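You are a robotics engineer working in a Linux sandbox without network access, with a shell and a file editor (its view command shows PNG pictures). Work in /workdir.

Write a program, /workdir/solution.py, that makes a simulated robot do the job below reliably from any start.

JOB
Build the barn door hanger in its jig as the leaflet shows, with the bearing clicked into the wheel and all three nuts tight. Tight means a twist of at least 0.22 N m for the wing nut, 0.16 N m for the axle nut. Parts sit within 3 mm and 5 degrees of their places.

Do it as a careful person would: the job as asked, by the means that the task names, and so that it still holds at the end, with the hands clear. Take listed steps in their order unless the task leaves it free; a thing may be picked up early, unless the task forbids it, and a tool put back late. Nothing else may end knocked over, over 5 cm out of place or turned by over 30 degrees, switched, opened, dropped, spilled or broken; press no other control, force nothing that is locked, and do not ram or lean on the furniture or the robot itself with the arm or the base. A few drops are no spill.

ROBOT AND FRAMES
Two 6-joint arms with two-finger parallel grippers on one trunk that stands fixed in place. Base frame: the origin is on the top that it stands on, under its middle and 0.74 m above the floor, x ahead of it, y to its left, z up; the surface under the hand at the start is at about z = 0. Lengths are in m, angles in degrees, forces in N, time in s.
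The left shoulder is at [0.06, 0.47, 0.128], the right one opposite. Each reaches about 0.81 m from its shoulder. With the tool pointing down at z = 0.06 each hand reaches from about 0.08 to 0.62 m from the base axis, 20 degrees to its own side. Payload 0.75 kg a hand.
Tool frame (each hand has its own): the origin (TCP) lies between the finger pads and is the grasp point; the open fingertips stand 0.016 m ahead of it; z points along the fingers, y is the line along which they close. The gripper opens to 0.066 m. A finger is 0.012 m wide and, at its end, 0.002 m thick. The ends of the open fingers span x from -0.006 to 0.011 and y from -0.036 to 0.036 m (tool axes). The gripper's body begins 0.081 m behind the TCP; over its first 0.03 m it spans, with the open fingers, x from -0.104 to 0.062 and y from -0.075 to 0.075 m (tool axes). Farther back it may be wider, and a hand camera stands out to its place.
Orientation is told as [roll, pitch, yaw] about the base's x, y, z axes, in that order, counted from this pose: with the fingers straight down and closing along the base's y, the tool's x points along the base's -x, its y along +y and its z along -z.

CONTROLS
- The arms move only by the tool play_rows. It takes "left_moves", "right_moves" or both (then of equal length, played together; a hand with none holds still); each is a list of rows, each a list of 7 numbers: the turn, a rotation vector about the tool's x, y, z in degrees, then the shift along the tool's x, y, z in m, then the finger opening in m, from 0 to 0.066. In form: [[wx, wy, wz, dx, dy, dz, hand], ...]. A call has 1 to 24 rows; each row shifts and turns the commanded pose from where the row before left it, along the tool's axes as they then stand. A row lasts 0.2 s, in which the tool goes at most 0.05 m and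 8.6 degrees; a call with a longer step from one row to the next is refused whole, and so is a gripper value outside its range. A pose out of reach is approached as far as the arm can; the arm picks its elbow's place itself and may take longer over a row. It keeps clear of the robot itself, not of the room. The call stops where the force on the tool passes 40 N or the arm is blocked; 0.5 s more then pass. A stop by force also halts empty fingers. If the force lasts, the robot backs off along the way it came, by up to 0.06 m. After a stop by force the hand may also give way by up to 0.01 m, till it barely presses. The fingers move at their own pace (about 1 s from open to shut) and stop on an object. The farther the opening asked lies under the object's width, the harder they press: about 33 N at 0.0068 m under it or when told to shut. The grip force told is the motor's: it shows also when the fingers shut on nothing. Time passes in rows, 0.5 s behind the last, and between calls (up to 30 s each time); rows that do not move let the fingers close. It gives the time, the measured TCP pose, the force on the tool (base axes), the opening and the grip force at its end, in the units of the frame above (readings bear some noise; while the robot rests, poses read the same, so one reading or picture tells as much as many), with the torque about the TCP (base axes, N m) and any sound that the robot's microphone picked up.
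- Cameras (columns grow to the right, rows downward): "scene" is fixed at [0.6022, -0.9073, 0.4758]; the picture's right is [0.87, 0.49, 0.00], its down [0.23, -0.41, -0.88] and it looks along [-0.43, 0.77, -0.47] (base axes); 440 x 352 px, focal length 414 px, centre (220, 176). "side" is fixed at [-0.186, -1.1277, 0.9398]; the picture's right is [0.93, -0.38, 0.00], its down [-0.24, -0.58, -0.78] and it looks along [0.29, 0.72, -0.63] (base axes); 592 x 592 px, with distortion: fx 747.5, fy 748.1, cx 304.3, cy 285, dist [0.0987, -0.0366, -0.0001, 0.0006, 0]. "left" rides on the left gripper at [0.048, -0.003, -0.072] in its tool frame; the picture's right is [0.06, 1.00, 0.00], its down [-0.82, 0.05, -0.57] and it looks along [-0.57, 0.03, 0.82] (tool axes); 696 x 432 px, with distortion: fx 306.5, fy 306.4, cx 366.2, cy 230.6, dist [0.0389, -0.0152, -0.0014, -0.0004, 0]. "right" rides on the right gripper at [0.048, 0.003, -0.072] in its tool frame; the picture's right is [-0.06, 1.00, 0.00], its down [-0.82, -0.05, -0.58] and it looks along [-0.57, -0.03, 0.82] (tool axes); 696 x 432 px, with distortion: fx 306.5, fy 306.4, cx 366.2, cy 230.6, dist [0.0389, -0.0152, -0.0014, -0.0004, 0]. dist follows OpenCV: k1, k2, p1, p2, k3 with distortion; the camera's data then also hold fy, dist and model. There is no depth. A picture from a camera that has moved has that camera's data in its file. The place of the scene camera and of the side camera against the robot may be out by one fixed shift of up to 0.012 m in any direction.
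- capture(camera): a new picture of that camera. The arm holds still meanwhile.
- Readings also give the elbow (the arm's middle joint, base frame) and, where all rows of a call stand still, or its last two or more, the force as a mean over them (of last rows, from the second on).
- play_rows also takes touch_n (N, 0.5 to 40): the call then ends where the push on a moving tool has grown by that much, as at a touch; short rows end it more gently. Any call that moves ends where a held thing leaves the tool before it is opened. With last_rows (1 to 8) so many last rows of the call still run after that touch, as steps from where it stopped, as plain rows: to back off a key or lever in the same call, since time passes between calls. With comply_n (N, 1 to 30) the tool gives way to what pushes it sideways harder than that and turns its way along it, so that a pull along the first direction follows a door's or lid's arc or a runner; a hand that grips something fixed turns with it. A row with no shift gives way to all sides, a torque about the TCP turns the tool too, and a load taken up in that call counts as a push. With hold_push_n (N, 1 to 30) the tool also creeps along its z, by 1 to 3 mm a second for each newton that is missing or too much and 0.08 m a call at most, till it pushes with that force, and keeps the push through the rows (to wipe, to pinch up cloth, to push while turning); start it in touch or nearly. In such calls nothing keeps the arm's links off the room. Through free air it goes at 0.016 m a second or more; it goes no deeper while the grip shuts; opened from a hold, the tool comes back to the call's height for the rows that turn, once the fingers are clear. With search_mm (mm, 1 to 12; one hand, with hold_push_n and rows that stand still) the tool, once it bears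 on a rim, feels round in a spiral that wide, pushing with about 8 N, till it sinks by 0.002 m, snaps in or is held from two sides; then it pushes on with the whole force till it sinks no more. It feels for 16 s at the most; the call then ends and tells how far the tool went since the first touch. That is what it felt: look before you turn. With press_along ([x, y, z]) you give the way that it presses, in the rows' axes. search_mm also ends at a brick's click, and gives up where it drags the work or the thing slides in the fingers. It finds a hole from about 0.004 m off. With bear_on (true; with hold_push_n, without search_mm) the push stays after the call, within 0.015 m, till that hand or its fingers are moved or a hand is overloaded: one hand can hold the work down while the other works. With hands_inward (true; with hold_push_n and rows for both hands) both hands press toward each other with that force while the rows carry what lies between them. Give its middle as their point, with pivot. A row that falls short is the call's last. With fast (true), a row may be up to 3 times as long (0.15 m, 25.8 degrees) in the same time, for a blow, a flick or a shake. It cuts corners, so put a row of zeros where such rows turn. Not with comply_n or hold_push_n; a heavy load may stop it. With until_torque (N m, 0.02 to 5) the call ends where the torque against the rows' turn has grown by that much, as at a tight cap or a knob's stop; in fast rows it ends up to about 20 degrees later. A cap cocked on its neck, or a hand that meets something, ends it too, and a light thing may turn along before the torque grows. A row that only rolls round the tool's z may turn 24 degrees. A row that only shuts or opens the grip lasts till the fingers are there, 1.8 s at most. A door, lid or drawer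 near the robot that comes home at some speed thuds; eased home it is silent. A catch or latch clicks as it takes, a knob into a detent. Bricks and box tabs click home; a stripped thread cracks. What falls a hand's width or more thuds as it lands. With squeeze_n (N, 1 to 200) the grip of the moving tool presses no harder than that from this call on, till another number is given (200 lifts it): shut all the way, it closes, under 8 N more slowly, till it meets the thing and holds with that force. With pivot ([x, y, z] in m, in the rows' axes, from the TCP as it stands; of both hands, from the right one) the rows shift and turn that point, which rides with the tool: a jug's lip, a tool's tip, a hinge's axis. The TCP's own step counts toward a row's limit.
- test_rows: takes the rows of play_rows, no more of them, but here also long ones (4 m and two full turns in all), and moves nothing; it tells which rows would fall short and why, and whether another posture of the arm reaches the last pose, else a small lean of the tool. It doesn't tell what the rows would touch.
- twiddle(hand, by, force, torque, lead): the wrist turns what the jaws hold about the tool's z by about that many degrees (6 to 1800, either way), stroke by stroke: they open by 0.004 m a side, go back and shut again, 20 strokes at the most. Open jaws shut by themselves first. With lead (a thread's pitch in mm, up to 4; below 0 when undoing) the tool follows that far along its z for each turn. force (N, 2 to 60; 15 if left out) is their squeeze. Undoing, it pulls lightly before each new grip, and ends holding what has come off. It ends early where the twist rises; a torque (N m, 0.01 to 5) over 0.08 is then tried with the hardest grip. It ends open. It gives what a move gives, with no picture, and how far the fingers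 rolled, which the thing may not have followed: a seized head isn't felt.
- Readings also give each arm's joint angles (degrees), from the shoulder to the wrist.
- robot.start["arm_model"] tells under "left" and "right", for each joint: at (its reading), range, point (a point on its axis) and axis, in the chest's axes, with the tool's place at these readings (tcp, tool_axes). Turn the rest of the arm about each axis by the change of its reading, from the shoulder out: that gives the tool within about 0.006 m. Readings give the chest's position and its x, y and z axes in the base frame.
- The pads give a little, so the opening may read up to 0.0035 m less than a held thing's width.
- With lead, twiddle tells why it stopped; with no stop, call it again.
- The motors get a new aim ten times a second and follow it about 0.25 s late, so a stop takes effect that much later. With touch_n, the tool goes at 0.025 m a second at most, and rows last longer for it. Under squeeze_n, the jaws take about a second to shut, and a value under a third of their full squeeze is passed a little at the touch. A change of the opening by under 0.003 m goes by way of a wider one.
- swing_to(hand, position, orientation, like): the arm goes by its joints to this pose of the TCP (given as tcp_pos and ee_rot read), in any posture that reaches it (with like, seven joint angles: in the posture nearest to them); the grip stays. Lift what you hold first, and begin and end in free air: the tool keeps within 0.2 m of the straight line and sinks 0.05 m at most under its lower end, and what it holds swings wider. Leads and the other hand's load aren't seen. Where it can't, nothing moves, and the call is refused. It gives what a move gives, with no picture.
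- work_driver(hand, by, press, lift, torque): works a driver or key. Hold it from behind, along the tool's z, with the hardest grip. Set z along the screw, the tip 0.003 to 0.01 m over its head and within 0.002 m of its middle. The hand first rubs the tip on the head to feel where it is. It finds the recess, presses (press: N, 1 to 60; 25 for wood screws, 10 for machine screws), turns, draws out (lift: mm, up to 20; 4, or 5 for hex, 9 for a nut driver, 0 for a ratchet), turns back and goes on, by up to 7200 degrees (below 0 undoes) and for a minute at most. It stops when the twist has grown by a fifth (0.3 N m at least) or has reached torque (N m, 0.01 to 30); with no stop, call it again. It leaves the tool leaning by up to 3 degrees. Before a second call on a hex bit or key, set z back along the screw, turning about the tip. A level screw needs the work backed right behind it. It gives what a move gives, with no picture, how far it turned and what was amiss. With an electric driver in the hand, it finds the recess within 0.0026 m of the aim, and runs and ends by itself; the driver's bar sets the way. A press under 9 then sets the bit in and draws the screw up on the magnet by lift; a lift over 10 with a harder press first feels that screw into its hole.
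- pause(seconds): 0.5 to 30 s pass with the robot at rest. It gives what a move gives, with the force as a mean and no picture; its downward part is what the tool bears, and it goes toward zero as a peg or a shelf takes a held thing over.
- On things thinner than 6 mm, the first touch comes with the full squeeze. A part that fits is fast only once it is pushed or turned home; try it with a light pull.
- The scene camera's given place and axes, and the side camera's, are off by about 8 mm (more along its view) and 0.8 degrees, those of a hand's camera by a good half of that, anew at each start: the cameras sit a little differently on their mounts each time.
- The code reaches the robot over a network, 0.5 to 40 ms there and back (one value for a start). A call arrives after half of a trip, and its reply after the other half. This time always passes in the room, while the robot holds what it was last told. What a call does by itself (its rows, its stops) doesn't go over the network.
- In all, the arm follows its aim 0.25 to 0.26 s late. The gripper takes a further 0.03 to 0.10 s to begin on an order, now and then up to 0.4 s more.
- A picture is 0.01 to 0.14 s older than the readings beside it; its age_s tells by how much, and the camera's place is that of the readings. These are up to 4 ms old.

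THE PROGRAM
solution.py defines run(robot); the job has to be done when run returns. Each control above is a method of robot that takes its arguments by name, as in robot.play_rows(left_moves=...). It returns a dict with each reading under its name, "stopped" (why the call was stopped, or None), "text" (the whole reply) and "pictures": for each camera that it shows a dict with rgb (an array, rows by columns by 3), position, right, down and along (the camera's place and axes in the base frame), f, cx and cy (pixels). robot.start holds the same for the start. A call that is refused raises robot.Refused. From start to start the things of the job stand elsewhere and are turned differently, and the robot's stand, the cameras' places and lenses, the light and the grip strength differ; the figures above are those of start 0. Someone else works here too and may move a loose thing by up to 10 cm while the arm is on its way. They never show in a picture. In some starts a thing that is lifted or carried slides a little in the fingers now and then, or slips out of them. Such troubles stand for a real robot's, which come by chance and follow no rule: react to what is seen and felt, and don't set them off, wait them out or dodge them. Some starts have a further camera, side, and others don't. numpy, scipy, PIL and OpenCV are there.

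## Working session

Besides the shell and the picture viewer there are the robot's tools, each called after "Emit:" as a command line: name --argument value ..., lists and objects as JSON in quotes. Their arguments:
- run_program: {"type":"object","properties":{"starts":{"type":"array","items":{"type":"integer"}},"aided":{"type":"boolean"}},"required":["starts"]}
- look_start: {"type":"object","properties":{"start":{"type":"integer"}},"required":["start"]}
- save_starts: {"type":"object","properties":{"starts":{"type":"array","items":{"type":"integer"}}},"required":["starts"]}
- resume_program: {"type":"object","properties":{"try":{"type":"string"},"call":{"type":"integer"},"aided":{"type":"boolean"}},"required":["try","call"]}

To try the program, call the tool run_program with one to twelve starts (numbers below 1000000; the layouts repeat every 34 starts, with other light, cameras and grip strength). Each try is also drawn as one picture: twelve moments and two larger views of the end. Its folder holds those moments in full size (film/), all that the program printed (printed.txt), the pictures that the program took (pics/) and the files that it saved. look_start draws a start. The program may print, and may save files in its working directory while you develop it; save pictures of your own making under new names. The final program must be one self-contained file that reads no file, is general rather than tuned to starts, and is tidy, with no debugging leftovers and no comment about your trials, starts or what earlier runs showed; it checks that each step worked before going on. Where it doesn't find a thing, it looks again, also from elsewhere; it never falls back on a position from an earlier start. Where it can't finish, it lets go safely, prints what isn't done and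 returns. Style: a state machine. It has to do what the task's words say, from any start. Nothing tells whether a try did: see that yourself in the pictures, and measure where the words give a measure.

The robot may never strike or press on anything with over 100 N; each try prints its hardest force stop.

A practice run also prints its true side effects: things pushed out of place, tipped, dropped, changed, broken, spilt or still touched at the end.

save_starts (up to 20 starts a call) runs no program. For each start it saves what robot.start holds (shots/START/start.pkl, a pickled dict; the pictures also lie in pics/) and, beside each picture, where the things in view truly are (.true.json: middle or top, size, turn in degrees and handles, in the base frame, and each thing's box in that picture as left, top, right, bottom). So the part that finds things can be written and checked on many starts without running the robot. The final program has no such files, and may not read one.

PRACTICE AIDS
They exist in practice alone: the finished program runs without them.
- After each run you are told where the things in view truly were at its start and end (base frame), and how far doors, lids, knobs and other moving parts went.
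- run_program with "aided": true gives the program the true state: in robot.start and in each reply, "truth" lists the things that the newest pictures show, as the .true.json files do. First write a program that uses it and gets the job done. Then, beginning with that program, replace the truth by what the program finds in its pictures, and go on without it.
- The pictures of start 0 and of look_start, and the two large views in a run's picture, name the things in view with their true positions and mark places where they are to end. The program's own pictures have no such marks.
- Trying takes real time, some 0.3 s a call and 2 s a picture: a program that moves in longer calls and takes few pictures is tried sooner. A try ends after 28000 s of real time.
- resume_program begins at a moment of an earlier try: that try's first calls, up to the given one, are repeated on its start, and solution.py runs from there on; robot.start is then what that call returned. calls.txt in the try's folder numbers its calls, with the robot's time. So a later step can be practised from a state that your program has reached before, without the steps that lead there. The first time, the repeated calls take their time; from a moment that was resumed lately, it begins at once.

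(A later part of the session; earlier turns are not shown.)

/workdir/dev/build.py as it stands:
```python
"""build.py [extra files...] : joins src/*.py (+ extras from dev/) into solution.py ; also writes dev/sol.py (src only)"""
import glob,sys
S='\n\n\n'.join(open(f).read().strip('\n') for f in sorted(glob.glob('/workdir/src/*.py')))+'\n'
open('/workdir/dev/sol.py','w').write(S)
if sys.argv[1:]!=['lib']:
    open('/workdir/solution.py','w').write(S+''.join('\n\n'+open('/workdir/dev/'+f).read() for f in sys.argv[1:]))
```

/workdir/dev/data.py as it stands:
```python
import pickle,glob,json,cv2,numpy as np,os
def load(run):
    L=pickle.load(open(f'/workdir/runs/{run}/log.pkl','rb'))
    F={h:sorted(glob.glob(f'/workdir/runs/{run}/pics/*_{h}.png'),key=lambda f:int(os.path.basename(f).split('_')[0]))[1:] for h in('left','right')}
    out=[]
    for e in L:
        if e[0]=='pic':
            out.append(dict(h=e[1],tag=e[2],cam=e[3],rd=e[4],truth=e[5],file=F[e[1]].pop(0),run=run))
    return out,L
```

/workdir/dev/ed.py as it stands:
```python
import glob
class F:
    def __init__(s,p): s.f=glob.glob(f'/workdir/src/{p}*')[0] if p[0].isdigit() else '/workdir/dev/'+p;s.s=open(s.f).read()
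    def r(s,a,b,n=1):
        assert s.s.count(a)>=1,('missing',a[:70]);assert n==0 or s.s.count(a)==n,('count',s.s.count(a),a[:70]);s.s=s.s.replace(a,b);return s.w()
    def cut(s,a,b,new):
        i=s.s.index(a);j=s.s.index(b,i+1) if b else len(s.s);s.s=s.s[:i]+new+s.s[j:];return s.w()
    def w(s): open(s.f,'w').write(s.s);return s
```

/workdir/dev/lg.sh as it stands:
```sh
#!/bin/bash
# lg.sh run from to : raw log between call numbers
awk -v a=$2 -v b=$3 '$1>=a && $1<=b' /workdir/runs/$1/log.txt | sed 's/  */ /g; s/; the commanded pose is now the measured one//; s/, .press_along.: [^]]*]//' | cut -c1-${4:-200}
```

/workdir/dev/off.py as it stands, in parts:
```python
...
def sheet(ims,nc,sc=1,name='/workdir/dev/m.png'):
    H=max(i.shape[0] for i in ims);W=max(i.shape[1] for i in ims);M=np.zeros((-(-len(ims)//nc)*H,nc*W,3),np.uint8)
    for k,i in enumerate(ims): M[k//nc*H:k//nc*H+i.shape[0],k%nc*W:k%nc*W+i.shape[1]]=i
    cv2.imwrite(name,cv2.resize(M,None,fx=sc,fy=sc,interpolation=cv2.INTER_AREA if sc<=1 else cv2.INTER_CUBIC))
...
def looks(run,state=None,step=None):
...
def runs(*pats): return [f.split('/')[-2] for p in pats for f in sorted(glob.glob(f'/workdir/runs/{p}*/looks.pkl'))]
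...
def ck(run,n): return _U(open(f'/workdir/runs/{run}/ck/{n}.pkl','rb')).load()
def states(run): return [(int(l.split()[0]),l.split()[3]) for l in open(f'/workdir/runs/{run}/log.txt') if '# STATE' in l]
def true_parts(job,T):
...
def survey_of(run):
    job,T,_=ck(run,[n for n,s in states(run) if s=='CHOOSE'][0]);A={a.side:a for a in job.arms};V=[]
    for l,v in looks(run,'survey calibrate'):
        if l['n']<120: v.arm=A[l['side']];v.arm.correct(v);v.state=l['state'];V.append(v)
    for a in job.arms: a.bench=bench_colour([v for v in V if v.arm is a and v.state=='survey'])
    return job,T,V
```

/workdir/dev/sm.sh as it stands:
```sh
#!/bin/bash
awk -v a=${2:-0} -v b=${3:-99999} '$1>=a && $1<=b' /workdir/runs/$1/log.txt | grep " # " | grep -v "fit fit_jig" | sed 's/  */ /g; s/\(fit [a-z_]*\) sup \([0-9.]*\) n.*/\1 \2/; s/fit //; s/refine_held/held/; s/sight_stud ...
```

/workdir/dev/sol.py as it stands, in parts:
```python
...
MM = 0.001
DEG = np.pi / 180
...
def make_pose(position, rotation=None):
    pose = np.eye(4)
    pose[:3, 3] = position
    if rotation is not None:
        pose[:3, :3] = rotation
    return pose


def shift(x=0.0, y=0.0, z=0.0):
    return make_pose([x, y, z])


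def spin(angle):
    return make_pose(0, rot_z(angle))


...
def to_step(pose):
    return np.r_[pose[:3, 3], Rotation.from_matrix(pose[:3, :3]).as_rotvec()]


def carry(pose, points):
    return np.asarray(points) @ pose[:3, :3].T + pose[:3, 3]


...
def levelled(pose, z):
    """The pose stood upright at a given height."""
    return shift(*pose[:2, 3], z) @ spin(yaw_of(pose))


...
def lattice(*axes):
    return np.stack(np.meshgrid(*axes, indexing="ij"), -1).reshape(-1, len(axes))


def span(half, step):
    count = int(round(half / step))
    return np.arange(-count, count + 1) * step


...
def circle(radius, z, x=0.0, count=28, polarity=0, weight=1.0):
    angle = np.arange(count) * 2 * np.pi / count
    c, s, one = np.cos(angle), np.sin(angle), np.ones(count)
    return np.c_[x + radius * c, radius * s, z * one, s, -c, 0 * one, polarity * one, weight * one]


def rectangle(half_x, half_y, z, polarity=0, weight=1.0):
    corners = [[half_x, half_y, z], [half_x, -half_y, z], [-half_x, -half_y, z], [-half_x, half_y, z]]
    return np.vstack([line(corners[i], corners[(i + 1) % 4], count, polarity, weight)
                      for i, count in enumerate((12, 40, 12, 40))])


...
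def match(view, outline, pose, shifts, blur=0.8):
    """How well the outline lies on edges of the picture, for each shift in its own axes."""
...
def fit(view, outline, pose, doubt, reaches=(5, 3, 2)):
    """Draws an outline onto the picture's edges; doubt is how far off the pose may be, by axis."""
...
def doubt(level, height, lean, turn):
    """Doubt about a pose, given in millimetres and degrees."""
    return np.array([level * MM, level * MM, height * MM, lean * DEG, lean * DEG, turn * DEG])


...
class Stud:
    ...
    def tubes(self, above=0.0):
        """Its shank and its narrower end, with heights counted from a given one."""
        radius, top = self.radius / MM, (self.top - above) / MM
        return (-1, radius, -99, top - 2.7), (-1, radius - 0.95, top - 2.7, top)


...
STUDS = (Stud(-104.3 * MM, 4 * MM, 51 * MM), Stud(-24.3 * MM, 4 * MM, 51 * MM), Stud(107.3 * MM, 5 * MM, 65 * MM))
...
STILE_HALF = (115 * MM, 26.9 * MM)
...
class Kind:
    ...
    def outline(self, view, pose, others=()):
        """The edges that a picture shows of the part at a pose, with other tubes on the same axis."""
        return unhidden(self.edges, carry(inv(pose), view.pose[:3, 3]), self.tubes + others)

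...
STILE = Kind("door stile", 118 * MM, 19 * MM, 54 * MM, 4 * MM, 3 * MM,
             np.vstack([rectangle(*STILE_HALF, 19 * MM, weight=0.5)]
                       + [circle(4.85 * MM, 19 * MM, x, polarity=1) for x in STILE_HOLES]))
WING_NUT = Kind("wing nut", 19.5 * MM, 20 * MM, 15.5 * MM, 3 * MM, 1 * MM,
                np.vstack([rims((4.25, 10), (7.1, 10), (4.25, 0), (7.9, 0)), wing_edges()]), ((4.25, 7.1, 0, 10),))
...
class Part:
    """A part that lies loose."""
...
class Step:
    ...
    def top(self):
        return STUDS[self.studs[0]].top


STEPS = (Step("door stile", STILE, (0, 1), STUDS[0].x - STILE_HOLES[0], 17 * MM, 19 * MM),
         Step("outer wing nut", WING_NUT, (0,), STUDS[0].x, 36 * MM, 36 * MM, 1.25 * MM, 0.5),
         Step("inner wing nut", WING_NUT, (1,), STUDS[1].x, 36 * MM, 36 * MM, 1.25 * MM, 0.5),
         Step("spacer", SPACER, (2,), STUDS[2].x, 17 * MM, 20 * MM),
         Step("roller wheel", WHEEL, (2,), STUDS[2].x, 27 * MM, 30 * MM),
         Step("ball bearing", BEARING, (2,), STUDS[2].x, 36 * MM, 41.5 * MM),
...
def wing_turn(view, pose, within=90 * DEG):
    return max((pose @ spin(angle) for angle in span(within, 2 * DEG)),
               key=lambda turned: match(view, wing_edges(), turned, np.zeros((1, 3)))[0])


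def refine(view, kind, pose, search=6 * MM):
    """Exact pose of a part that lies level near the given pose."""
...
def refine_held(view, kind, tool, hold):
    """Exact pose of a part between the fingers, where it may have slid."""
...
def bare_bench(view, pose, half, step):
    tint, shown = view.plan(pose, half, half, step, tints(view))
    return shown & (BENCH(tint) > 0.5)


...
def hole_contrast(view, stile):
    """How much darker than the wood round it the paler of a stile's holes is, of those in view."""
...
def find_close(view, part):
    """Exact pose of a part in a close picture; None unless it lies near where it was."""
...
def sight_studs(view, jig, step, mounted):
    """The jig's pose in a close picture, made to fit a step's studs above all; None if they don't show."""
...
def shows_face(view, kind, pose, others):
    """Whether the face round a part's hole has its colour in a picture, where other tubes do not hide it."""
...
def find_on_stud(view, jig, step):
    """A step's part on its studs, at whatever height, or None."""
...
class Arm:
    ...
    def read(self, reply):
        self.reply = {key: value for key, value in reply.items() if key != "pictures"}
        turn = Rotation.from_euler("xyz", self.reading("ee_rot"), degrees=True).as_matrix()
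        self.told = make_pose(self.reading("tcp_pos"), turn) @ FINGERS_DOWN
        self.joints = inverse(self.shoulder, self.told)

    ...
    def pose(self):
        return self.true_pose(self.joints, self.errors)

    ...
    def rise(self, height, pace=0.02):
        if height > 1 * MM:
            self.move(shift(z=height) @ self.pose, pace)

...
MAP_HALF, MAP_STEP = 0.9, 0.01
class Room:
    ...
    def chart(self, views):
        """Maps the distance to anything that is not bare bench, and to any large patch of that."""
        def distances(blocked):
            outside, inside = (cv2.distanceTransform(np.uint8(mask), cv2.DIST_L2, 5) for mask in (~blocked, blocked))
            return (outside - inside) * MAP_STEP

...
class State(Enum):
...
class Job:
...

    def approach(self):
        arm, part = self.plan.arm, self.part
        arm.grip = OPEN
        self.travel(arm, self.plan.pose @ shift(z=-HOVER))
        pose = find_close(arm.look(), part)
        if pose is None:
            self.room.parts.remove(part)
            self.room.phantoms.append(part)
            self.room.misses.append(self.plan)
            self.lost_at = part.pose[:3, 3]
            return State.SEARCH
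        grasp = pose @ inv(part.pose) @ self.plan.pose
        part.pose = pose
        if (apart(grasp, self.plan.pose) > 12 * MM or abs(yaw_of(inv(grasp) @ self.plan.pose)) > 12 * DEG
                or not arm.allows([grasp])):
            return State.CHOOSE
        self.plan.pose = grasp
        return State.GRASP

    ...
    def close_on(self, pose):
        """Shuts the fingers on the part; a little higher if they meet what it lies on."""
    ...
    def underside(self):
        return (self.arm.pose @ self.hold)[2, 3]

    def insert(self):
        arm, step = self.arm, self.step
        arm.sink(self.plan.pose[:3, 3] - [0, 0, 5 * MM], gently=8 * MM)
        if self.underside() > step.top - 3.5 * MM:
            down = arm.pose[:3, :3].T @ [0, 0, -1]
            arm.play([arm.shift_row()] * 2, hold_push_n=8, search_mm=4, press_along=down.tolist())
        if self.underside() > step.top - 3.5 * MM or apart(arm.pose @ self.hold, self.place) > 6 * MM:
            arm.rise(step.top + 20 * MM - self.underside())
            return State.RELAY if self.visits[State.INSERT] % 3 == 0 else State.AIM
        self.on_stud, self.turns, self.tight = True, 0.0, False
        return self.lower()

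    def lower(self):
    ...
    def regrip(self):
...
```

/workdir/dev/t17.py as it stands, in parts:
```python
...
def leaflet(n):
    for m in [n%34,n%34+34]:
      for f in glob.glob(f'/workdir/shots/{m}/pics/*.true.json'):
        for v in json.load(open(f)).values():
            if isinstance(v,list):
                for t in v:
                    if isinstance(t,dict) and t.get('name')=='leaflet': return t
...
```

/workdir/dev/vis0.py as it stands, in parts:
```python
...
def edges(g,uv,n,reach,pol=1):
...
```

View /workdir/dev/m.png

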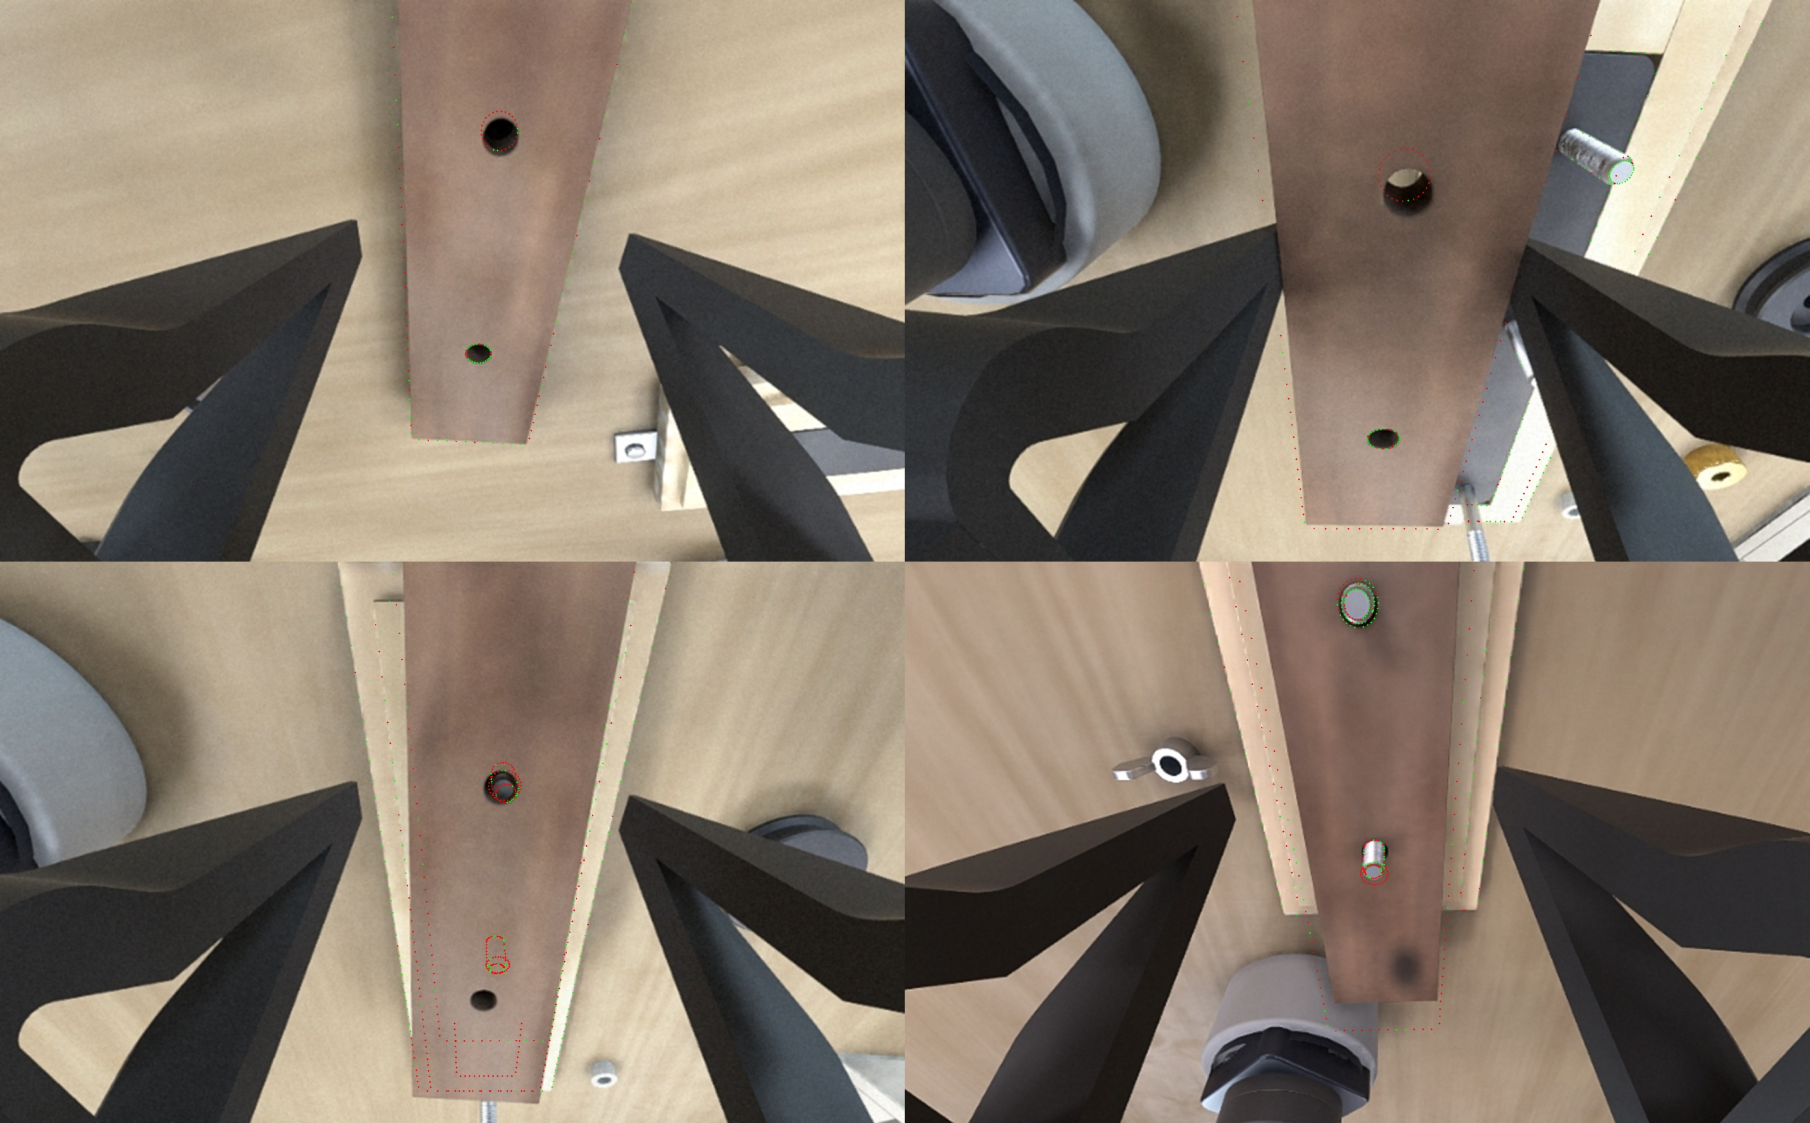

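```bash
cd /workdir/dev && cat > t18.py <<'E'
"""stile fits with free height"""
from off import *
SIDES=rectangle(*STILE_HALF,19*MM)
def fit_stile(view,pose,search=8*MM):
    sides=fit(view,SIDES,pose,doubt(4,4,2,3),(18,12,7,4))
    shifts=lattice(span(search,0.3*MM),[0],[0])
    along=shifts[match(view,STILE.edges,sides.pose,shifts,1.2).argmax()]
    return fit(view,STILE.edges,sides.pose@make_pose(along),doubt(3,3,1.5,2),(4,3,2))
stp=lambda T:to_step(T)*np.r_[[1e3]*3,[1/DEG]*3]
A={'approach':[],'grasp':[],'aim':[],'check':[]}
for run in runs('027','028','029','031'):
    for l,v in looks(run,'approach grasp aim check',0):
        s=l['state']
        if s=='approach':
            if l['part'] is None: continue
            o=refine(v,STILE,l['part'],30*MM);p0=o.pose
        elif s=='check':
            j=sight_studs(v,l['jig'],STEPS[0],[STEPS[0]]);j=l['jig'] if j is None else j
            p0=j@shift(STEPS[0].x,0,17*MM);o=find_on_stud(v,j,STEPS[0])
        else:
            if l['hold'] is None: continue
            p0=l['tool']@l['hold'];o=refine_held(v,STILE,l['tool'],l['hold'])
        f=fit_stile(v,p0);A[s].append((o.support if o else 0,f.support,*stp(inv(p0)@f.pose)))
        if f.support<0.65 or not o or o.support<0.4: print(run,l['n'],s,np.array(A[s][-1]))
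for s in A:
    a=np.array(A[s]);a=a[a[:,1]>.5];print(s,len(a),'\n',a.mean(0),'\n',a.std(0))
E
python3 t18.py
```

```text
027_start110 109 grasp [ 0.37  0.89  0.33  0.03  1.08 -0.02 -0.42  0.04]
027_start111 107 grasp [ 0.39  0.88 -0.09 -0.03  1.45  0.14 -0.22  0.1 ]
027_start112 136 check [ 0.62  0.62 -0.51 -0.7   0.37  0.16 -0.09  0.18]
027_start120 131 check [ 0.43  0.65 -1.05  0.32  0.43  0.2  -0.16 -0.84]
027_start124 131 check [ 0.57  0.61  0.33 -0.69  0.55 -0.28 -0.18  0.38]
027_start126 112 aim [ 0.23  0.77  0.94  0.11 -3.37 -0.11 -0.02  0.72]
027_start128 127 check [ 0.66  0.65 -0.08  0.81  0.62 -0.32 -0.03 -0.18]
027_start130 108 grasp [ 0.24  0.77 -0.17  0.   -1.86 -0.24  0.24  0.04]
027_start130 112 aim [ 0.23  0.75 -0.08 -0.01 -1.94 -0.27  0.22  0.06]
027_start130 134 check [ 0.35  0.59 -1.24 -0.52  0.3  -0.72 -0.13  0.81]
027_start133 96 approach [ 0.15  0.18 21.91 -1.31 -4.26  3.12  3.83 -0.54]
027_start133 107 grasp [ 0.2   0.16  6.46  2.72 -0.94 -2.79  1.33  3.34]
027_start134 132 check [ 0.62  0.65 -2.86  0.01  0.87 -0.09 -0.96 -0.22]
028_start120 133 check [ 0.34  0.59 -0.85  0.29  0.48 -0.01 -0.1  -1.12]
028_start130 111 grasp [ 0.33  0.78 -0.64 -0.03 -1.94 -0.34 -0.05 -0.05]
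028_start130 115 aim [ 0.32  0.78  2.72 -0.43 -1.96 -0.3  -0.13  0.35]
028_start130 129 check [ 0.42  0.59 -0.81  0.04  0.33 -0.09 -0.42  0.81]
029_start136 136 check [ 0.56  0.63 -1.28  0.33  0.27  0.06 -0.06 -0.18]
029_start137 113 aim [ 0.14  0.68  0.21 -0.17 -6.89 -0.83  0.27 -0.08]
029_start137 133 check [ 0.6   0.6   0.03  0.72  0.3   0.12 -0.1  -0.56]
029_start138 105 grasp [ 0.36  0.83 -0.15 -0.06  0.81 -0.19 -0.29  0.62]
029_start138 109 aim [ 0.39  0.75 -0.22  0.02  0.7  -0.16 -0.29  0.25]
029_start138 130 check [ 0.59  0.64 -1.12  0.61  0.43 -0.5  -0.05 -0.18]
029_start139 128 check [ 0.39  0.69 -1.5   0.35  0.46  0.22  0.03 -1.38]
029_start140 111 aim [ 0.25  0.73  0.05  0.14 -2.74  0.45  0.25 -0.03]
029_start140 133 check [ 0.66  0.6  -1.45  0.75  0.44 -0.07  0.02 -0.01]
029_start147 132 check [ 0.3   0.64  0.42  0.55  0.49 -0.37 -0.07 -1.11]
029_start148 129 check [ 0.35  0.62  0.15  0.16  0.41 -0.07 -0.19 -1.26]
029_start149 110 aim [ 0.15  0.76  0.55 -0.36 -7.15 -0.85  0.21 -0.25]
029_start151 137 check [ 0.61  0.62 -1.59  0.62  0.53  0.3  -0.   -0.26]
029_start152 115 aim [ 0.28  0.79  1.11 -0.15 -2.9   0.29  0.14  0.22]
029_start152 139 check [ 0.61  0.58 -1.54  0.82  0.35 -0.17 -0.55 -0.33]
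029_start153 100 approach [ 0.23  0.81  2.96 -6.47 -1.47 -0.12 -0.23  6.08]
031_start155 116 grasp [ 0.3   0.86 -0.23 -0.03  1.8  -0.26 -0.35 -0.21]
031_start155 121 aim [ 0.3   0.78 -3.21  0.28  1.74 -0.59 -0.33 -0.49]
031_start155 139 check [ 0.58  0.57 -1.26  0.29  0.42 -0.06 -0.09 -0.05]
031_start156 122 grasp [ 0.32  0.83  0.07  0.28 -1.71 -0.25 -0.21 -0.15]
031_start156 126 aim [ 0.19  0.72  1.99 -0.24 -5.05 -2.06  0.03 -0.22]
031_start156 141 check [ 0.64  0.63 -0.39 -0.86  0.34  0.05  0.01 -0.08]
031_start157 109 grasp [ 0.23  0.82  2.51 -0.09 -3.65  0.13 -0.22 -0.43]
031_start157 113 aim [ 0.22  0.81  2.62 -0.06 -3.67  0.12 -0.15 -0.45]
031_start157 132 check [  0.31   0.47 -42.13  -0.4   14.95   1.71 -10.57  -2.82]
031_start157 147 check [  0.     0.49 -41.95   1.02  15.82   1.38 -10.31  -2.08]
031_start157 156 approach [  0.29   0.78  16.99  -8.57  22.15   2.08 -10.51  -4.  ]
031_start157 171 grasp [ 0.15  0.82 14.97 -0.41 -0.75 -0.04  0.05 -1.69]
031_start157 175 aim [ 0.17  0.87 14.89 -0.4  -0.88 -0.26  0.31 -1.58]
031_start157 190 aim [  0.24   0.52  17.19  -1.52   2.59 -11.04  -2.04  -0.03]
031_start159 97 approach [ 0.11  0.13 -4.22 -3.64 -3.08  6.4   2.15 -2.7 ]
031_start166 107 grasp [ 0.34  0.9  -1.14 -0.02 -1.97 -0.04 -0.37  0.2 ]
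031_start166 130 check [ 0.38  0.64 -0.6  -0.54  0.35 -0.42 -0.21  1.28]
031_start169 109 grasp [ 0.24  0.83 -0.23  0.06 -1.74 -0.23  0.14 -0.07]
031_start169 113 aim [ 0.28  0.8  -0.46  0.06 -1.6  -0.16  0.18 -0.06]
031_start180 140 check [ 0.63  0.61 -1.17 -0.71  0.29  0.16 -0.08  0.52]
031_start186 113 aim [ 0.2   0.76  0.52 -0.17 -4.95 -1.2  -0.19 -0.48]
031_start186 132 check [ 0.45  0.62 -0.86  0.42  0.37  0.47 -0.14 -0.99]
031_start187 161 check [ 0.28  0.64 -1.04 -0.42  0.79  0.04 -0.23  0.71]
031_start187 176 check [ 0.63  0.54  8.94  0.37  0.76  0.49 -0.03 -0.08]
031_start198 111 grasp [ 0.36  0.74 -0.18 -0.09 -2.16 -0.52 -0.22  0.05]
031_start198 115 aim [ 0.33  0.74  2.83 -0.6  -2.13 -0.24 -0.29  0.31]
031_start198 129 check [ 0.44  0.56 -0.87 -0.67  0.07 -0.44 -0.15  0.77]
approach 43 
 [ 0.77  0.83  0.5  -0.35  0.51 -0.   -0.23  0.04] 
 [0.14 0.05 2.61 1.61 3.39 0.5  1.6  1.11]
grasp 40 
 [ 0.54  0.82  0.31 -0.   -0.37 -0.02 -0.04 -0.02] 
 [0.2  0.05 2.4  0.12 1.16 0.29 0.2  0.32]
aim 40 
 [ 0.48  0.78  0.83 -0.07 -1.01 -0.42 -0.07 -0.01] 
 [0.23 0.07 3.75 0.33 2.19 1.76 0.37 0.37]
check 38 
 [ 0.54  0.64 -0.68  0.04  0.42 -0.06 -0.12 -0.13] 
 [0.11 0.04 1.74 0.52 0.18 0.3  0.18 0.63]
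```

```bash
cd /workdir/dev && cat > t19.py <<'E'
"""held fits with free height"""
from off import *
stp=lambda T:to_step(T)*np.r_[[1e3]*3,[1/DEG]*3]
def held2(view,kind,tool,hold):
    pose=tool@hold
    shifts=lattice(span(5*MM,0.25*MM),span(0.9*MM,0.3*MM),np.arange(-3,8,0.5)*MM)@hold[:3,:3]
    sc=match(view,kind.outline(view,pose),pose,shifts)
    pose=pose@make_pose(shifts[sc.argmax()])
    if kind is WING_NUT: pose=wing_turn(view,pose,30*DEG)
    z0=abs(shifts[:,2])<0.4*MM
    return fit(view,kind.outline(view,pose),pose,doubt(3,1,0.01,5 if kind is WING_NUT else 0.01),(2,2)),sc.max()/sc[z0].max()
A={}
for run in runs('027','028','029','031'):
    log=open(f'/workdir/runs/{run}/log.txt').read().split('\n');seeks=[int(x.split()[0]) for x in log if 'search_mm' in x]
    for l,v in looks(run,'grasp aim',range(1,8)):
        if l['hold'] is None: continue
        k=STEPS[l['step']].kind;p0=l['tool']@l['hold'];o=refine_held(v,k,l['tool'],l['hold']);f,g=held2(v,k,l['tool'],l['hold'])
        d=stp(inv(l['tool'])@f.pose)[:3]-stp(inv(l['tool'])@o.pose)[:3]
        sk=l['state']=='aim' and any(0<s-l['n']<16 for s in seeks)
        A.setdefault((k.name,l['state']),[]).append((o.support,f.support,*d,g))
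        if abs(d[2])>2.6 or sk: print(run,l['n'],k.name,l['state'],np.array(A[k.name,l['state']][-1]),'SEEK'*sk)
for s in sorted(A):
    a=np.array(A[s]);print(s,len(a),np.median(a,0),a.std(0)[2:5])
E
python3 t19.py
```

```text
027_start111 307 spacer grasp [ 0.49  0.57  1.77  0.13 -2.72  1.05] 
027_start111 389 ball bearing aim [ 0.38  0.61  2.03  0.16 -2.93  1.12] 
027_start112 324 spacer aim [ 0.51  0.59  0.24  0.   -0.41  1.01] SEEK
027_start127 359 roller wheel aim [ 0.51  0.45 -1.32 -0.24  2.74  1.07] SEEK
027_start130 155 wing nut aim [ 0.7   0.72 -2.01  0.17  3.32  1.03] 
027_start130 231 wing nut aim [ 0.57  0.69 -1.68  0.1   2.71  1.01] 
027_start130 485 washer aim [ 0.39  0.42  1.    0.28 -3.56  1.03] 
027_start133 525 axle nut grasp [ 0.44  0.8   1.48  0.56 -3.14  1.13] 
028_start130 514 washer aim [ 0.51  0.51 -2.44 -0.19  6.34  1.02] SEEK
029_start136 366 spacer grasp [ 0.35  0.42  2.45 -0.01 -3.33  1.06] 
029_start136 446 ball bearing aim [ 0.6   0.58  0.98 -0.05 -1.34  1.02] SEEK
029_start138 530 axle nut aim [ 0.51  0.56  1.53  0.19 -2.65  1.11] 
029_start139 357 spacer aim [ 0.41  0.49  1.03  0.1  -2.82  1.03] 
029_start142 156 wing nut aim [ 0.65  0.68  0.9   0.02 -1.48  1.02] SEEK
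029_start148 490 washer aim [ 0.46  0.58  1.57  0.24 -2.95  1.04] 
029_start149 446 ball bearing aim [ 0.48  0.59 -0.62 -0.02  1.14  1.03] SEEK
029_start151 368 spacer aim [ 0.65  0.6   1.07  0.06 -2.65  1.02] 
029_start151 537 axle nut aim [ 0.44  0.61  2.68 -0.3  -3.5   1.18] SEEK
029_start152 533 axle nut aim [ 0.63  0.6   0.1  -0.04 -0.14  1.  ] SEEK
031_start156 362 spacer aim [ 0.44  0.46  0.5   0.   -1.1   1.  ] SEEK
031_start156 430 ball bearing grasp [ 0.35  0.49 -2.32  0.07  3.71  1.21] 
031_start156 434 ball bearing aim [ 0.43  0.56 -1.19 -0.07  2.14  1.1 ] SEEK
031_start156 519 axle nut aim [ 0.55  0.62 -1.16  0.09  1.3   1.03] SEEK
031_start157 282 wing nut grasp [ 0.76  0.7  -1.94  0.27  3.34  1.05] 
031_start157 286 wing nut aim [ 0.63  0.73 -2.25  0.39  3.9   1.04] 
031_start157 374 wing nut aim [ 0.65  0.7  -1.32  0.23  2.27  1.02] SEEK
031_start163 533 axle nut grasp [ 0.09  0.24  1.37 -0.66  7.73  1.25] 
031_start163 562 axle nut aim [ 0.6   0.7  -0.23 -0.09  0.58  1.04] SEEK
031_start165 151 wing nut grasp [ 0.54  0.52  2.2   0.59 -4.28  1.01] 
031_start165 248 wing nut grasp [ 0.62  0.7   1.5   0.14 -2.7   1.01] 
031_start165 522 axle nut grasp [ 0.37  0.73  1.85 -0.47 -3.49  1.38] 
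031_start165 526 axle nut aim [ 0.43  0.7   1.41  0.19 -2.86  1.28] SEEK
031_start186 252 wing nut aim [ 0.65  0.47 -2.7  -0.13  4.24  1.09] 
031_start198 507 axle nut aim [ 0.52  0.64  2.04  0.56 -2.71  1.08] 
('axle nut', 'aim') 36 [ 0.57  0.63  0.1  -0.01 -0.15  1.03] [0.84 0.19 1.29]
('axle nut', 'grasp') 38 [ 0.63  0.7   0.14 -0.06 -0.27  1.02] [0.59 0.23 1.73]
('ball bearing', 'aim') 36 [ 0.59  0.61 -0.45 -0.03  0.87  1.02] [0.66 0.08 1.06]
('ball bearing', 'grasp') 37 [ 0.57  0.66 -0.58 -0.03  1.1   1.03] [0.61 0.09 1.12]
('roller wheel', 'aim') 36 [ 0.45  0.48 -0.05 -0.    0.1   1.03] [0.56 0.22 0.94]
('roller wheel', 'grasp') 37 [ 0.44  0.49 -0.03 -0.03  0.28  1.04] [0.51 0.14 0.9 ]
('spacer', 'aim') 36 [ 0.55  0.58  0.12  0.02 -0.39  1.01] [0.47 0.11 1.02]
('spacer', 'grasp') 36 [ 0.54  0.57  0.39  0.04 -0.69  1.01] [0.76 0.12 1.22]
('washer', 'aim') 36 [ 0.62  0.61  0.12 -0.01 -0.29  1.01] [0.84 0.15 1.73]
('washer', 'grasp') 36 [ 0.58  0.61  0.55 -0.02 -0.92  1.02] [0.47 0.17 0.97]
('wing nut', 'aim') 73 [ 0.7   0.7  -0.19  0.01  0.32  1.01] [0.76 0.08 1.25]
('wing nut', 'grasp') 78 [ 0.71  0.71  0.21  0.01 -0.35  1.01] [0.75 0.09 1.25]
```

```bash
cd /workdir/dev && python3 - <<'E'
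from ed import F
f=F('30')
f.cut('def refine_held(',None,'''def fit_stile(view, pose, search):
    """Exact pose of the stile in a close picture. Its long sides tell its height and lean; the search runs along them."""
    sides = fit(view, STILE.edges[abs(STILE.edges[:, 1]) == STILE_HALF[1]], pose, doubt(4, 6, 3, 4), (18, 12, 7, 4))
    shifts = lattice(span(search, 0.3 * MM), [0], [0])
    along = shifts[match(view, STILE.edges, sides.pose, shifts, 1.2).argmax()]
    return fit(view, STILE.edges, sides.pose @ make_pose(along), doubt(3, 3, 1.5, 2), (4, 3, 2))


def refine_held(view, kind, tool, hold):
    """Exact pose of a part between the fingers, where it may have slid."""
    pose = tool @ hold
    if kind is STILE:
        return fit_stile(view, pose, 15 * MM)
    slides = lattice(span(5 * MM, 0.25 * MM), span(0.9 * MM, 0.3 * MM), span(6 * MM, 0.5 * MM))
    scores = match(view, kind.outline(view, pose), pose, slides @ hold[:3, :3]) * (1 - (slides[:, 2] / (15 * MM))**2)
    pose = tool @ make_pose(slides[scores.argmax()]) @ hold
    if kind is WING_NUT:
        pose = wing_turn(view, pose, 30 * DEG)
    return fit(view, kind.outline(view, pose), pose, doubt(3, 0.1, 0.01, 5 if kind is WING_NUT else 0.01), (2, 2))
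''')
f=F('40')
f.r('''        found = refine(view, kind, part.pose, 30 * MM)
        return levelled(found.pose, z) if found.support > 0.2 and hole_contrast(view, found.pose) > 0.35 else None
''','''        found = fit_stile(view, refine(view, kind, part.pose, 30 * MM).pose, 30 * MM)
        sure = found.support > 0.35 and hole_contrast(view, found.pose) > 0.35
        return levelled(found.pose, found.pose[2, 3]) if sure else None
''')
f.cut('def find_on_stud(',None,'''def fit_on_stud(view, seat, step):
    """The best fit of a round part or a wing nut, at any height from its seat to the stud's top."""
    kind, play = step.kind, span(0.6 * MM, 0.3 * MM)
    shifts, best = lattice(play, play, span(2 * MM, 0.5 * MM)), (-1, None, None)
    for height in np.arange(0, step.top - step.seat, 4 * MM):
        pose = seat @ shift(z=height)
        stud = STUDS[step.studs[0]].tubes(step.seat + height)
        scores = match(view, kind.outline(view, pose, stud), pose, shifts)
        best = max(best, (scores.max(), stud, pose @ make_pose(shifts[scores.argmax()])), key=lambda entry: entry[0])
    _, stud, pose = best
    if kind is WING_NUT:
        pose = wing_turn(view, pose)
    return fit(view, kind.outline(view, pose, stud), pose, doubt(0.3, 1, 0.01, 3 if kind is WING_NUT else 0.3), (2, 2))


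def find_on_stud(view, jig, step):
    """The pose of a step's part on its studs, at whatever height, or None."""
    seat = jig @ shift(step.x, 0, step.seat)
    found = fit_stile(view, seat, 1.5 * MM) if step.kind is STILE else fit_on_stud(view, seat, step)
    stud = STUDS[step.studs[0]].tubes((inv(jig) @ found.pose)[2, 3])
    return found.pose if found.support > 0.2 and shows_face(view, step.kind, found.pose, stud) else None
''')
f=F('70')
f.r("height = min((inv(jig) @ found.pose)[2, 3], step.top - 3 * MM)","height = min((inv(jig) @ found)[2, 3], step.top - 3 * MM)")
f.r("levelled(found.pose, height))","levelled(found, height))")
f.r('''        self.close_on(part.pose)
        return self.lower()
''','''        self.close_on(part.pose)
        if step.lead or self.visits[State.REGRIP] % 2:
            return self.lower()
        arm.rise(step.top + 20 * MM - self.underside())
        self.on_stud = False
        return State.RELAY
''')
f.r('''    def regrip(self):
''','''    def regrip(self):
        """Takes hold of a part on its stud to bring it down, or, if that has not helped, to begin with it anew."""
''')
E
cat > t18.py <<'E'
"""stile fits"""
from off import *
stp=lambda T:to_step(T)*np.r_[[1e3]*3,[1/DEG]*3]
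for run in runs('027','028','029','031'):
    for l,v in looks(run,'approach grasp aim check',0):
        s=l['state']
        if s=='approach':
            p=find_close(v,Part(STILE,l['part']))
            if p is None or abs(p[2,3])>3.5*MM: print(run,l['n'],s,p is not None and stp(inv(l['part'])@p))
        elif s=='check':
            j=sight_studs(v,l['jig'],STEPS[0],[STEPS[0]]);j=l['jig'] if j is None else j
            p=find_on_stud(v,j,STEPS[0]);d=p is not None and stp(inv(j@shift(STEPS[0].x,0,17*MM))@p)
            if p is None or abs(d).max()>2: print(run,l['n'],s,d)
        elif l['hold'] is not None:
            f=refine_held(v,STILE,l['tool'],l['hold'])
            if f.support<.65: print(run,l['n'],s,f.support,stp(inv(l['tool']@l['hold'])@f.pose))
E
python3 t18.py
```

```text
027_start133 96 approach False
027_start133 107 grasp 0.13953488372093023 [ 2.37  2.49  0.77 -0.28  0.82  4.27]
031_start157 97 approach [ 2.31  0.49 -3.66  0.    0.   -0.45]
031_start157 132 check [  1.02  -2.8   23.22   1.2  -10.63  -2.9 ]
031_start157 147 check [  0.41  -0.53  23.59   1.87 -10.4   -2.07]
031_start157 156 approach [ 1.63  0.35 14.67  0.    0.    0.62]
031_start159 97 approach False
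```

```bash
cd /workdir && dev/sm.sh 031_start186 325 420 | cut -c1-200; dev/lg.sh 031_start186 330 352 130 | grep -v "#"; ls runs/031_start186/film
```

```text
 ss 0.67; ss 0.50; find_on_stud 0.42; height 37.6;
325 CHOOSE plan right cost 0.01 [ 41.37 476.6 19. -3.63 0. 0. ];
326 APPROACH refine 0.73;
330 GRASP held 0.49; hold [ 3.03 0.01 17.95] under 35.5 yaw -135.4;
340 AIM held 0.49; ss 0.86; ss 0.50; plan right cost 0.00 [ 62.71 300.88 83.02 0.6 0.5 -0.5 ]; hold [ 2.72 0.03 17.99] under 76.7 yaw -135.4;
346 INSERT under 20.2 off [ -0.31 -1.51 -44.82];
361 RELEASE 
363 CHECK ss 0.79; ss 0.49; find_on_stud 0.60; height 17.9;
366 CHOOSE plan right cost 0.01 [ 98.97 279.9 18. -6.03 0. 0. ];
367 APPROACH refine 0.53;
371 GRASP held 0.41; hold [ 2.14 -0.25 16.87] under 35.5 yaw -75.5;
381 AIM EXC Trouble('stopped in row 10 (right hand): the held thing left the tool; the commanded pose is now the measured one');
383 RECOVER 
386 SEARCH parts axle nut[ 289. -239. 0.] washer[ 198. -424. 13.] ball bearing[390. -80. 0.] roller wheel[ 69. -186. 0.];
390 CHOOSE plan right cost 0.00 [ 88.22 286.86 18. -1.78 0. 0. ];
391 APPROACH refine 0.56;
395 GRASP held 0.42; hold [ 2.19 -0.13 16.68] under 36.3 yaw -89.6;
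406 AIM held 0.44; ss 0.82; ss 0.39; plan right cost 0.00 [ 62.53 299.77 81.71 0.25 -0.28 -0.09]; hold [ 2.07 -0.24 16.71] under 75.8 yaw -89.6;
412 INSERT 

330 allows<approach test_rows every row is in reach
331 456s r move<grasp 1 | 414.4 -156.3 37.8 | -1.1 0.0 45.2 |F -0 1 4 |T -0.01 |g 31.6 0 
332 457s r nudge<sink<grasp 1 | 414.6 -156.6 29.3 | -1.1 0.0 45.2 |F 0 2 2 |T -0.02 |g 31.6 0 
333 458s r nudge<sink<grasp 1 | 415.5 -156.7 26.3 | -1.2 -0.1 45.2 |F -2 -1 5 |T -0.04 |g 31.6 0 
334 458s r nudge<sink<grasp 1 | 415.5 -155.6 24.4 | -1.2 -0.3 45.0 |F 0 -1 7 |T -0.05 |g 31.6 0 
335 459s r nudge<sink<grasp 1 | 415.6 -155.1 23.4 | -1.3 -0.5 45.0 |F -1 1 8 |T -0.18 |g 31.6 0 
336 460s r nudge<sink<grasp 1 | 414.9 -155.5 20.1 | -1.3 -0.4 45.0 |F -1 2 7 |T -0.13 |g 31.6 0 
337 461s r set_grip<close_on<grasp 2 | 413.9 -155.5 19.1 | -1.0 -0.3 45.2 |F -0 1 8 |T -0.17 |g 17.6 25 
338 462s r move<grasp 2 | 414.0 -156.4 53.7 | -1.1 0.3 45.1 |F 0 1 -4 |T 0.04 |g 17.6 24 
339 463s r look<look<measure_hold 1 | 414.1 -156.3 54.5 | -1.1 0.3 45.1 |F 0 0 -5 |T 0.04 |g 17.6 25 
341 allows<first_allowed<aim test_rows every row is in reach
342 466s r travel<aim 12 | 208.0 -189.7 102.3 | -0.8 0.1 62.7 |F 5 8 -0 |T 0.10 |g 17.6 25 
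343 467s r look<look<measure_hold 1 | 207.9 -189.7 102.2 | -0.8 0.1 62.8 |F 4 7 -1 |T 0.09 |g 17.6 25 
345 467s r move<aim 1 | 196.9 -207.4 101.3 | -1.3 -0.8 62.8 |F 5 6 0 |T 0.13 |g 17.6 25 
346 468s r move<aim 1 | 196.5 -205.9 94.9 | -1.0 -0.4 62.8 |F -4 -6 -0 |T -0.08 |g 17.6 25 
347 469s r nudge<sink<insert 1 | 198.5 -203.9 91.2 | -1.0 -0.5 62.8 |F -4 -5 -0 |T -0.08 |g 17.6 25 
348 470s r nudge<sink<insert 1 | 200.2 -202.7 90.9 | -0.9 -1.1 62.8 |F -2 0 2 |T -0.08 |g 17.6 25 
349 470s r nudge<sink<insert 1 | 200.6 -202.1 90.1 | -0.9 -1.2 62.8 |F -1 2 3 |T -0.08 |g 17.6 25 
350 471s r nudge<sink<insert 1 | 199.5 -204.3 87.8 | -0.9 -0.9 62.8 |F 1 3 2 |T 0.00 |g 17.6 25 
351 472s r nudge<sink<insert 1 | 199.1 -204.6 85.9 | -0.9 -1.0 62.8 |F 2 2 2 |T 0.07 |g 17.6 25 
352 472s r nudge<sink<insert 1 | 199.4 -204.5 84.7 | -0.9 -1.3 62.8 |F -1 -0 4 |T -0.02 |g 17.6 25 
00_0s.png
01_23s.png
02_59s.png
03_85s.png
04_126s.png
05_181s.png
06_227s.png
07_316s.png
08_390s.png
09_482s.png
10_659s.png
11_724s.png
```

```bash
cd /workdir/dev && cat > t20.py <<'E'
from off import *
from t17 import leaflet
ims=[]
for run in ['031_start186','031_start155','031_start165']:
    job,T,V=survey_of(run);V=[v for v in V if v.state=='survey'];t=leaflet(int(run.split('start')[1]))
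    C=[~np.any([bare_bench(v,shift(z=z),MAP_HALF,MAP_STEP) for v in V],0) for z in (0,0.05,0.1)]
    im=cv2.resize(np.uint8(255-np.dstack(C)*200),None,fx=3,fy=3,interpolation=0)
    px=lambda p:np.int32((np.array(p)[...,:2]+MAP_HALF)/MAP_STEP*3+1)
    if t: cv2.polylines(im,[px(carry(shift(*t['centre'][:2])@spin(t['yaw']*DEG),np.array([[1,1,0],[1,-1,0],[-1,-1,0],[-1,1,0]])*t['size']/2))],True,(0,160,0),1)
    for p in job.room.parts: cv2.circle(im,tuple(int(x) for x in px(p.pose[:3,3])),4,(0,0,255),1)
    ims.append(im)
sheet(ims,3)
E
python3 t20.py
```

```text
(no output)
```

View /workdir/dev/m.png

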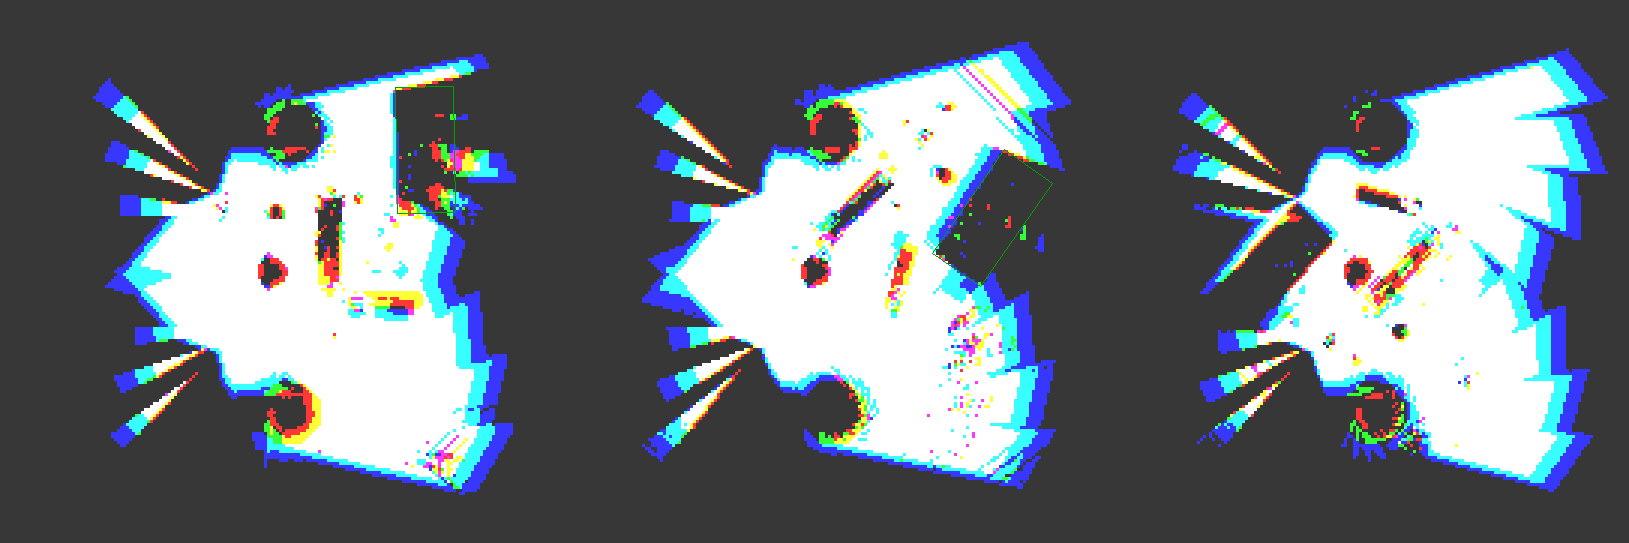

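```bash
cd /workdir/dev && python3 - <<'E'
from ed import F
f=F('60')
f.cut("        disc = cv2.getStructuringElement(cv2.MORPH_ELLIPSE, (9, 9))","\n    @staticmethod\n    def read_map",'''        strange = cv2.medianBlur(np.uint8(covered), 5) | covered
        patches = cv2.morphologyEx(strange & ~known, cv2.MORPH_OPEN, cv2.getStructuringElement(cv2.MORPH_ELLIPSE, (9, 9)))
        self.bare = distances(covered)
        self.open = distances(cv2.dilate(patches, np.ones((5, 5))) & strange > 0)
''')
E
cat > t20.py <<'E'
from off import *
from t17 import leaflet
ims=[]
for run in runs('031')[:12]:
    job,T,V=survey_of(run);V=[v for v in V if v.state=='survey'];t=leaflet(int(run.split('start')[1]))
    old=job.room.open;job.room.chart(V)
    im=cv2.resize(np.uint8(255-np.dstack([old<0,job.room.open<0,job.room.bare<0])*200),None,fx=2,fy=2,interpolation=0)
    px=lambda p:np.int32((np.array(p)[...,:2]+MAP_HALF)/MAP_STEP*2+1)
    if t: cv2.polylines(im,[px(carry(shift(*t['centre'][:2])@spin(t['yaw']*DEG),np.array([[1,1,0],[1,-1,0],[-1,-1,0],[-1,1,0]])*t['size']/2))],True,(0,200,0),1)
    for p in job.room.parts: cv2.circle(im,tuple(int(x) for x in px(p.pose[:3,3])),4,(255,0,255),1)
    ims.append(im[20:-20,80:])
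sheet(ims,6)
E
python3 t20.py
```

```text
(no output)
```

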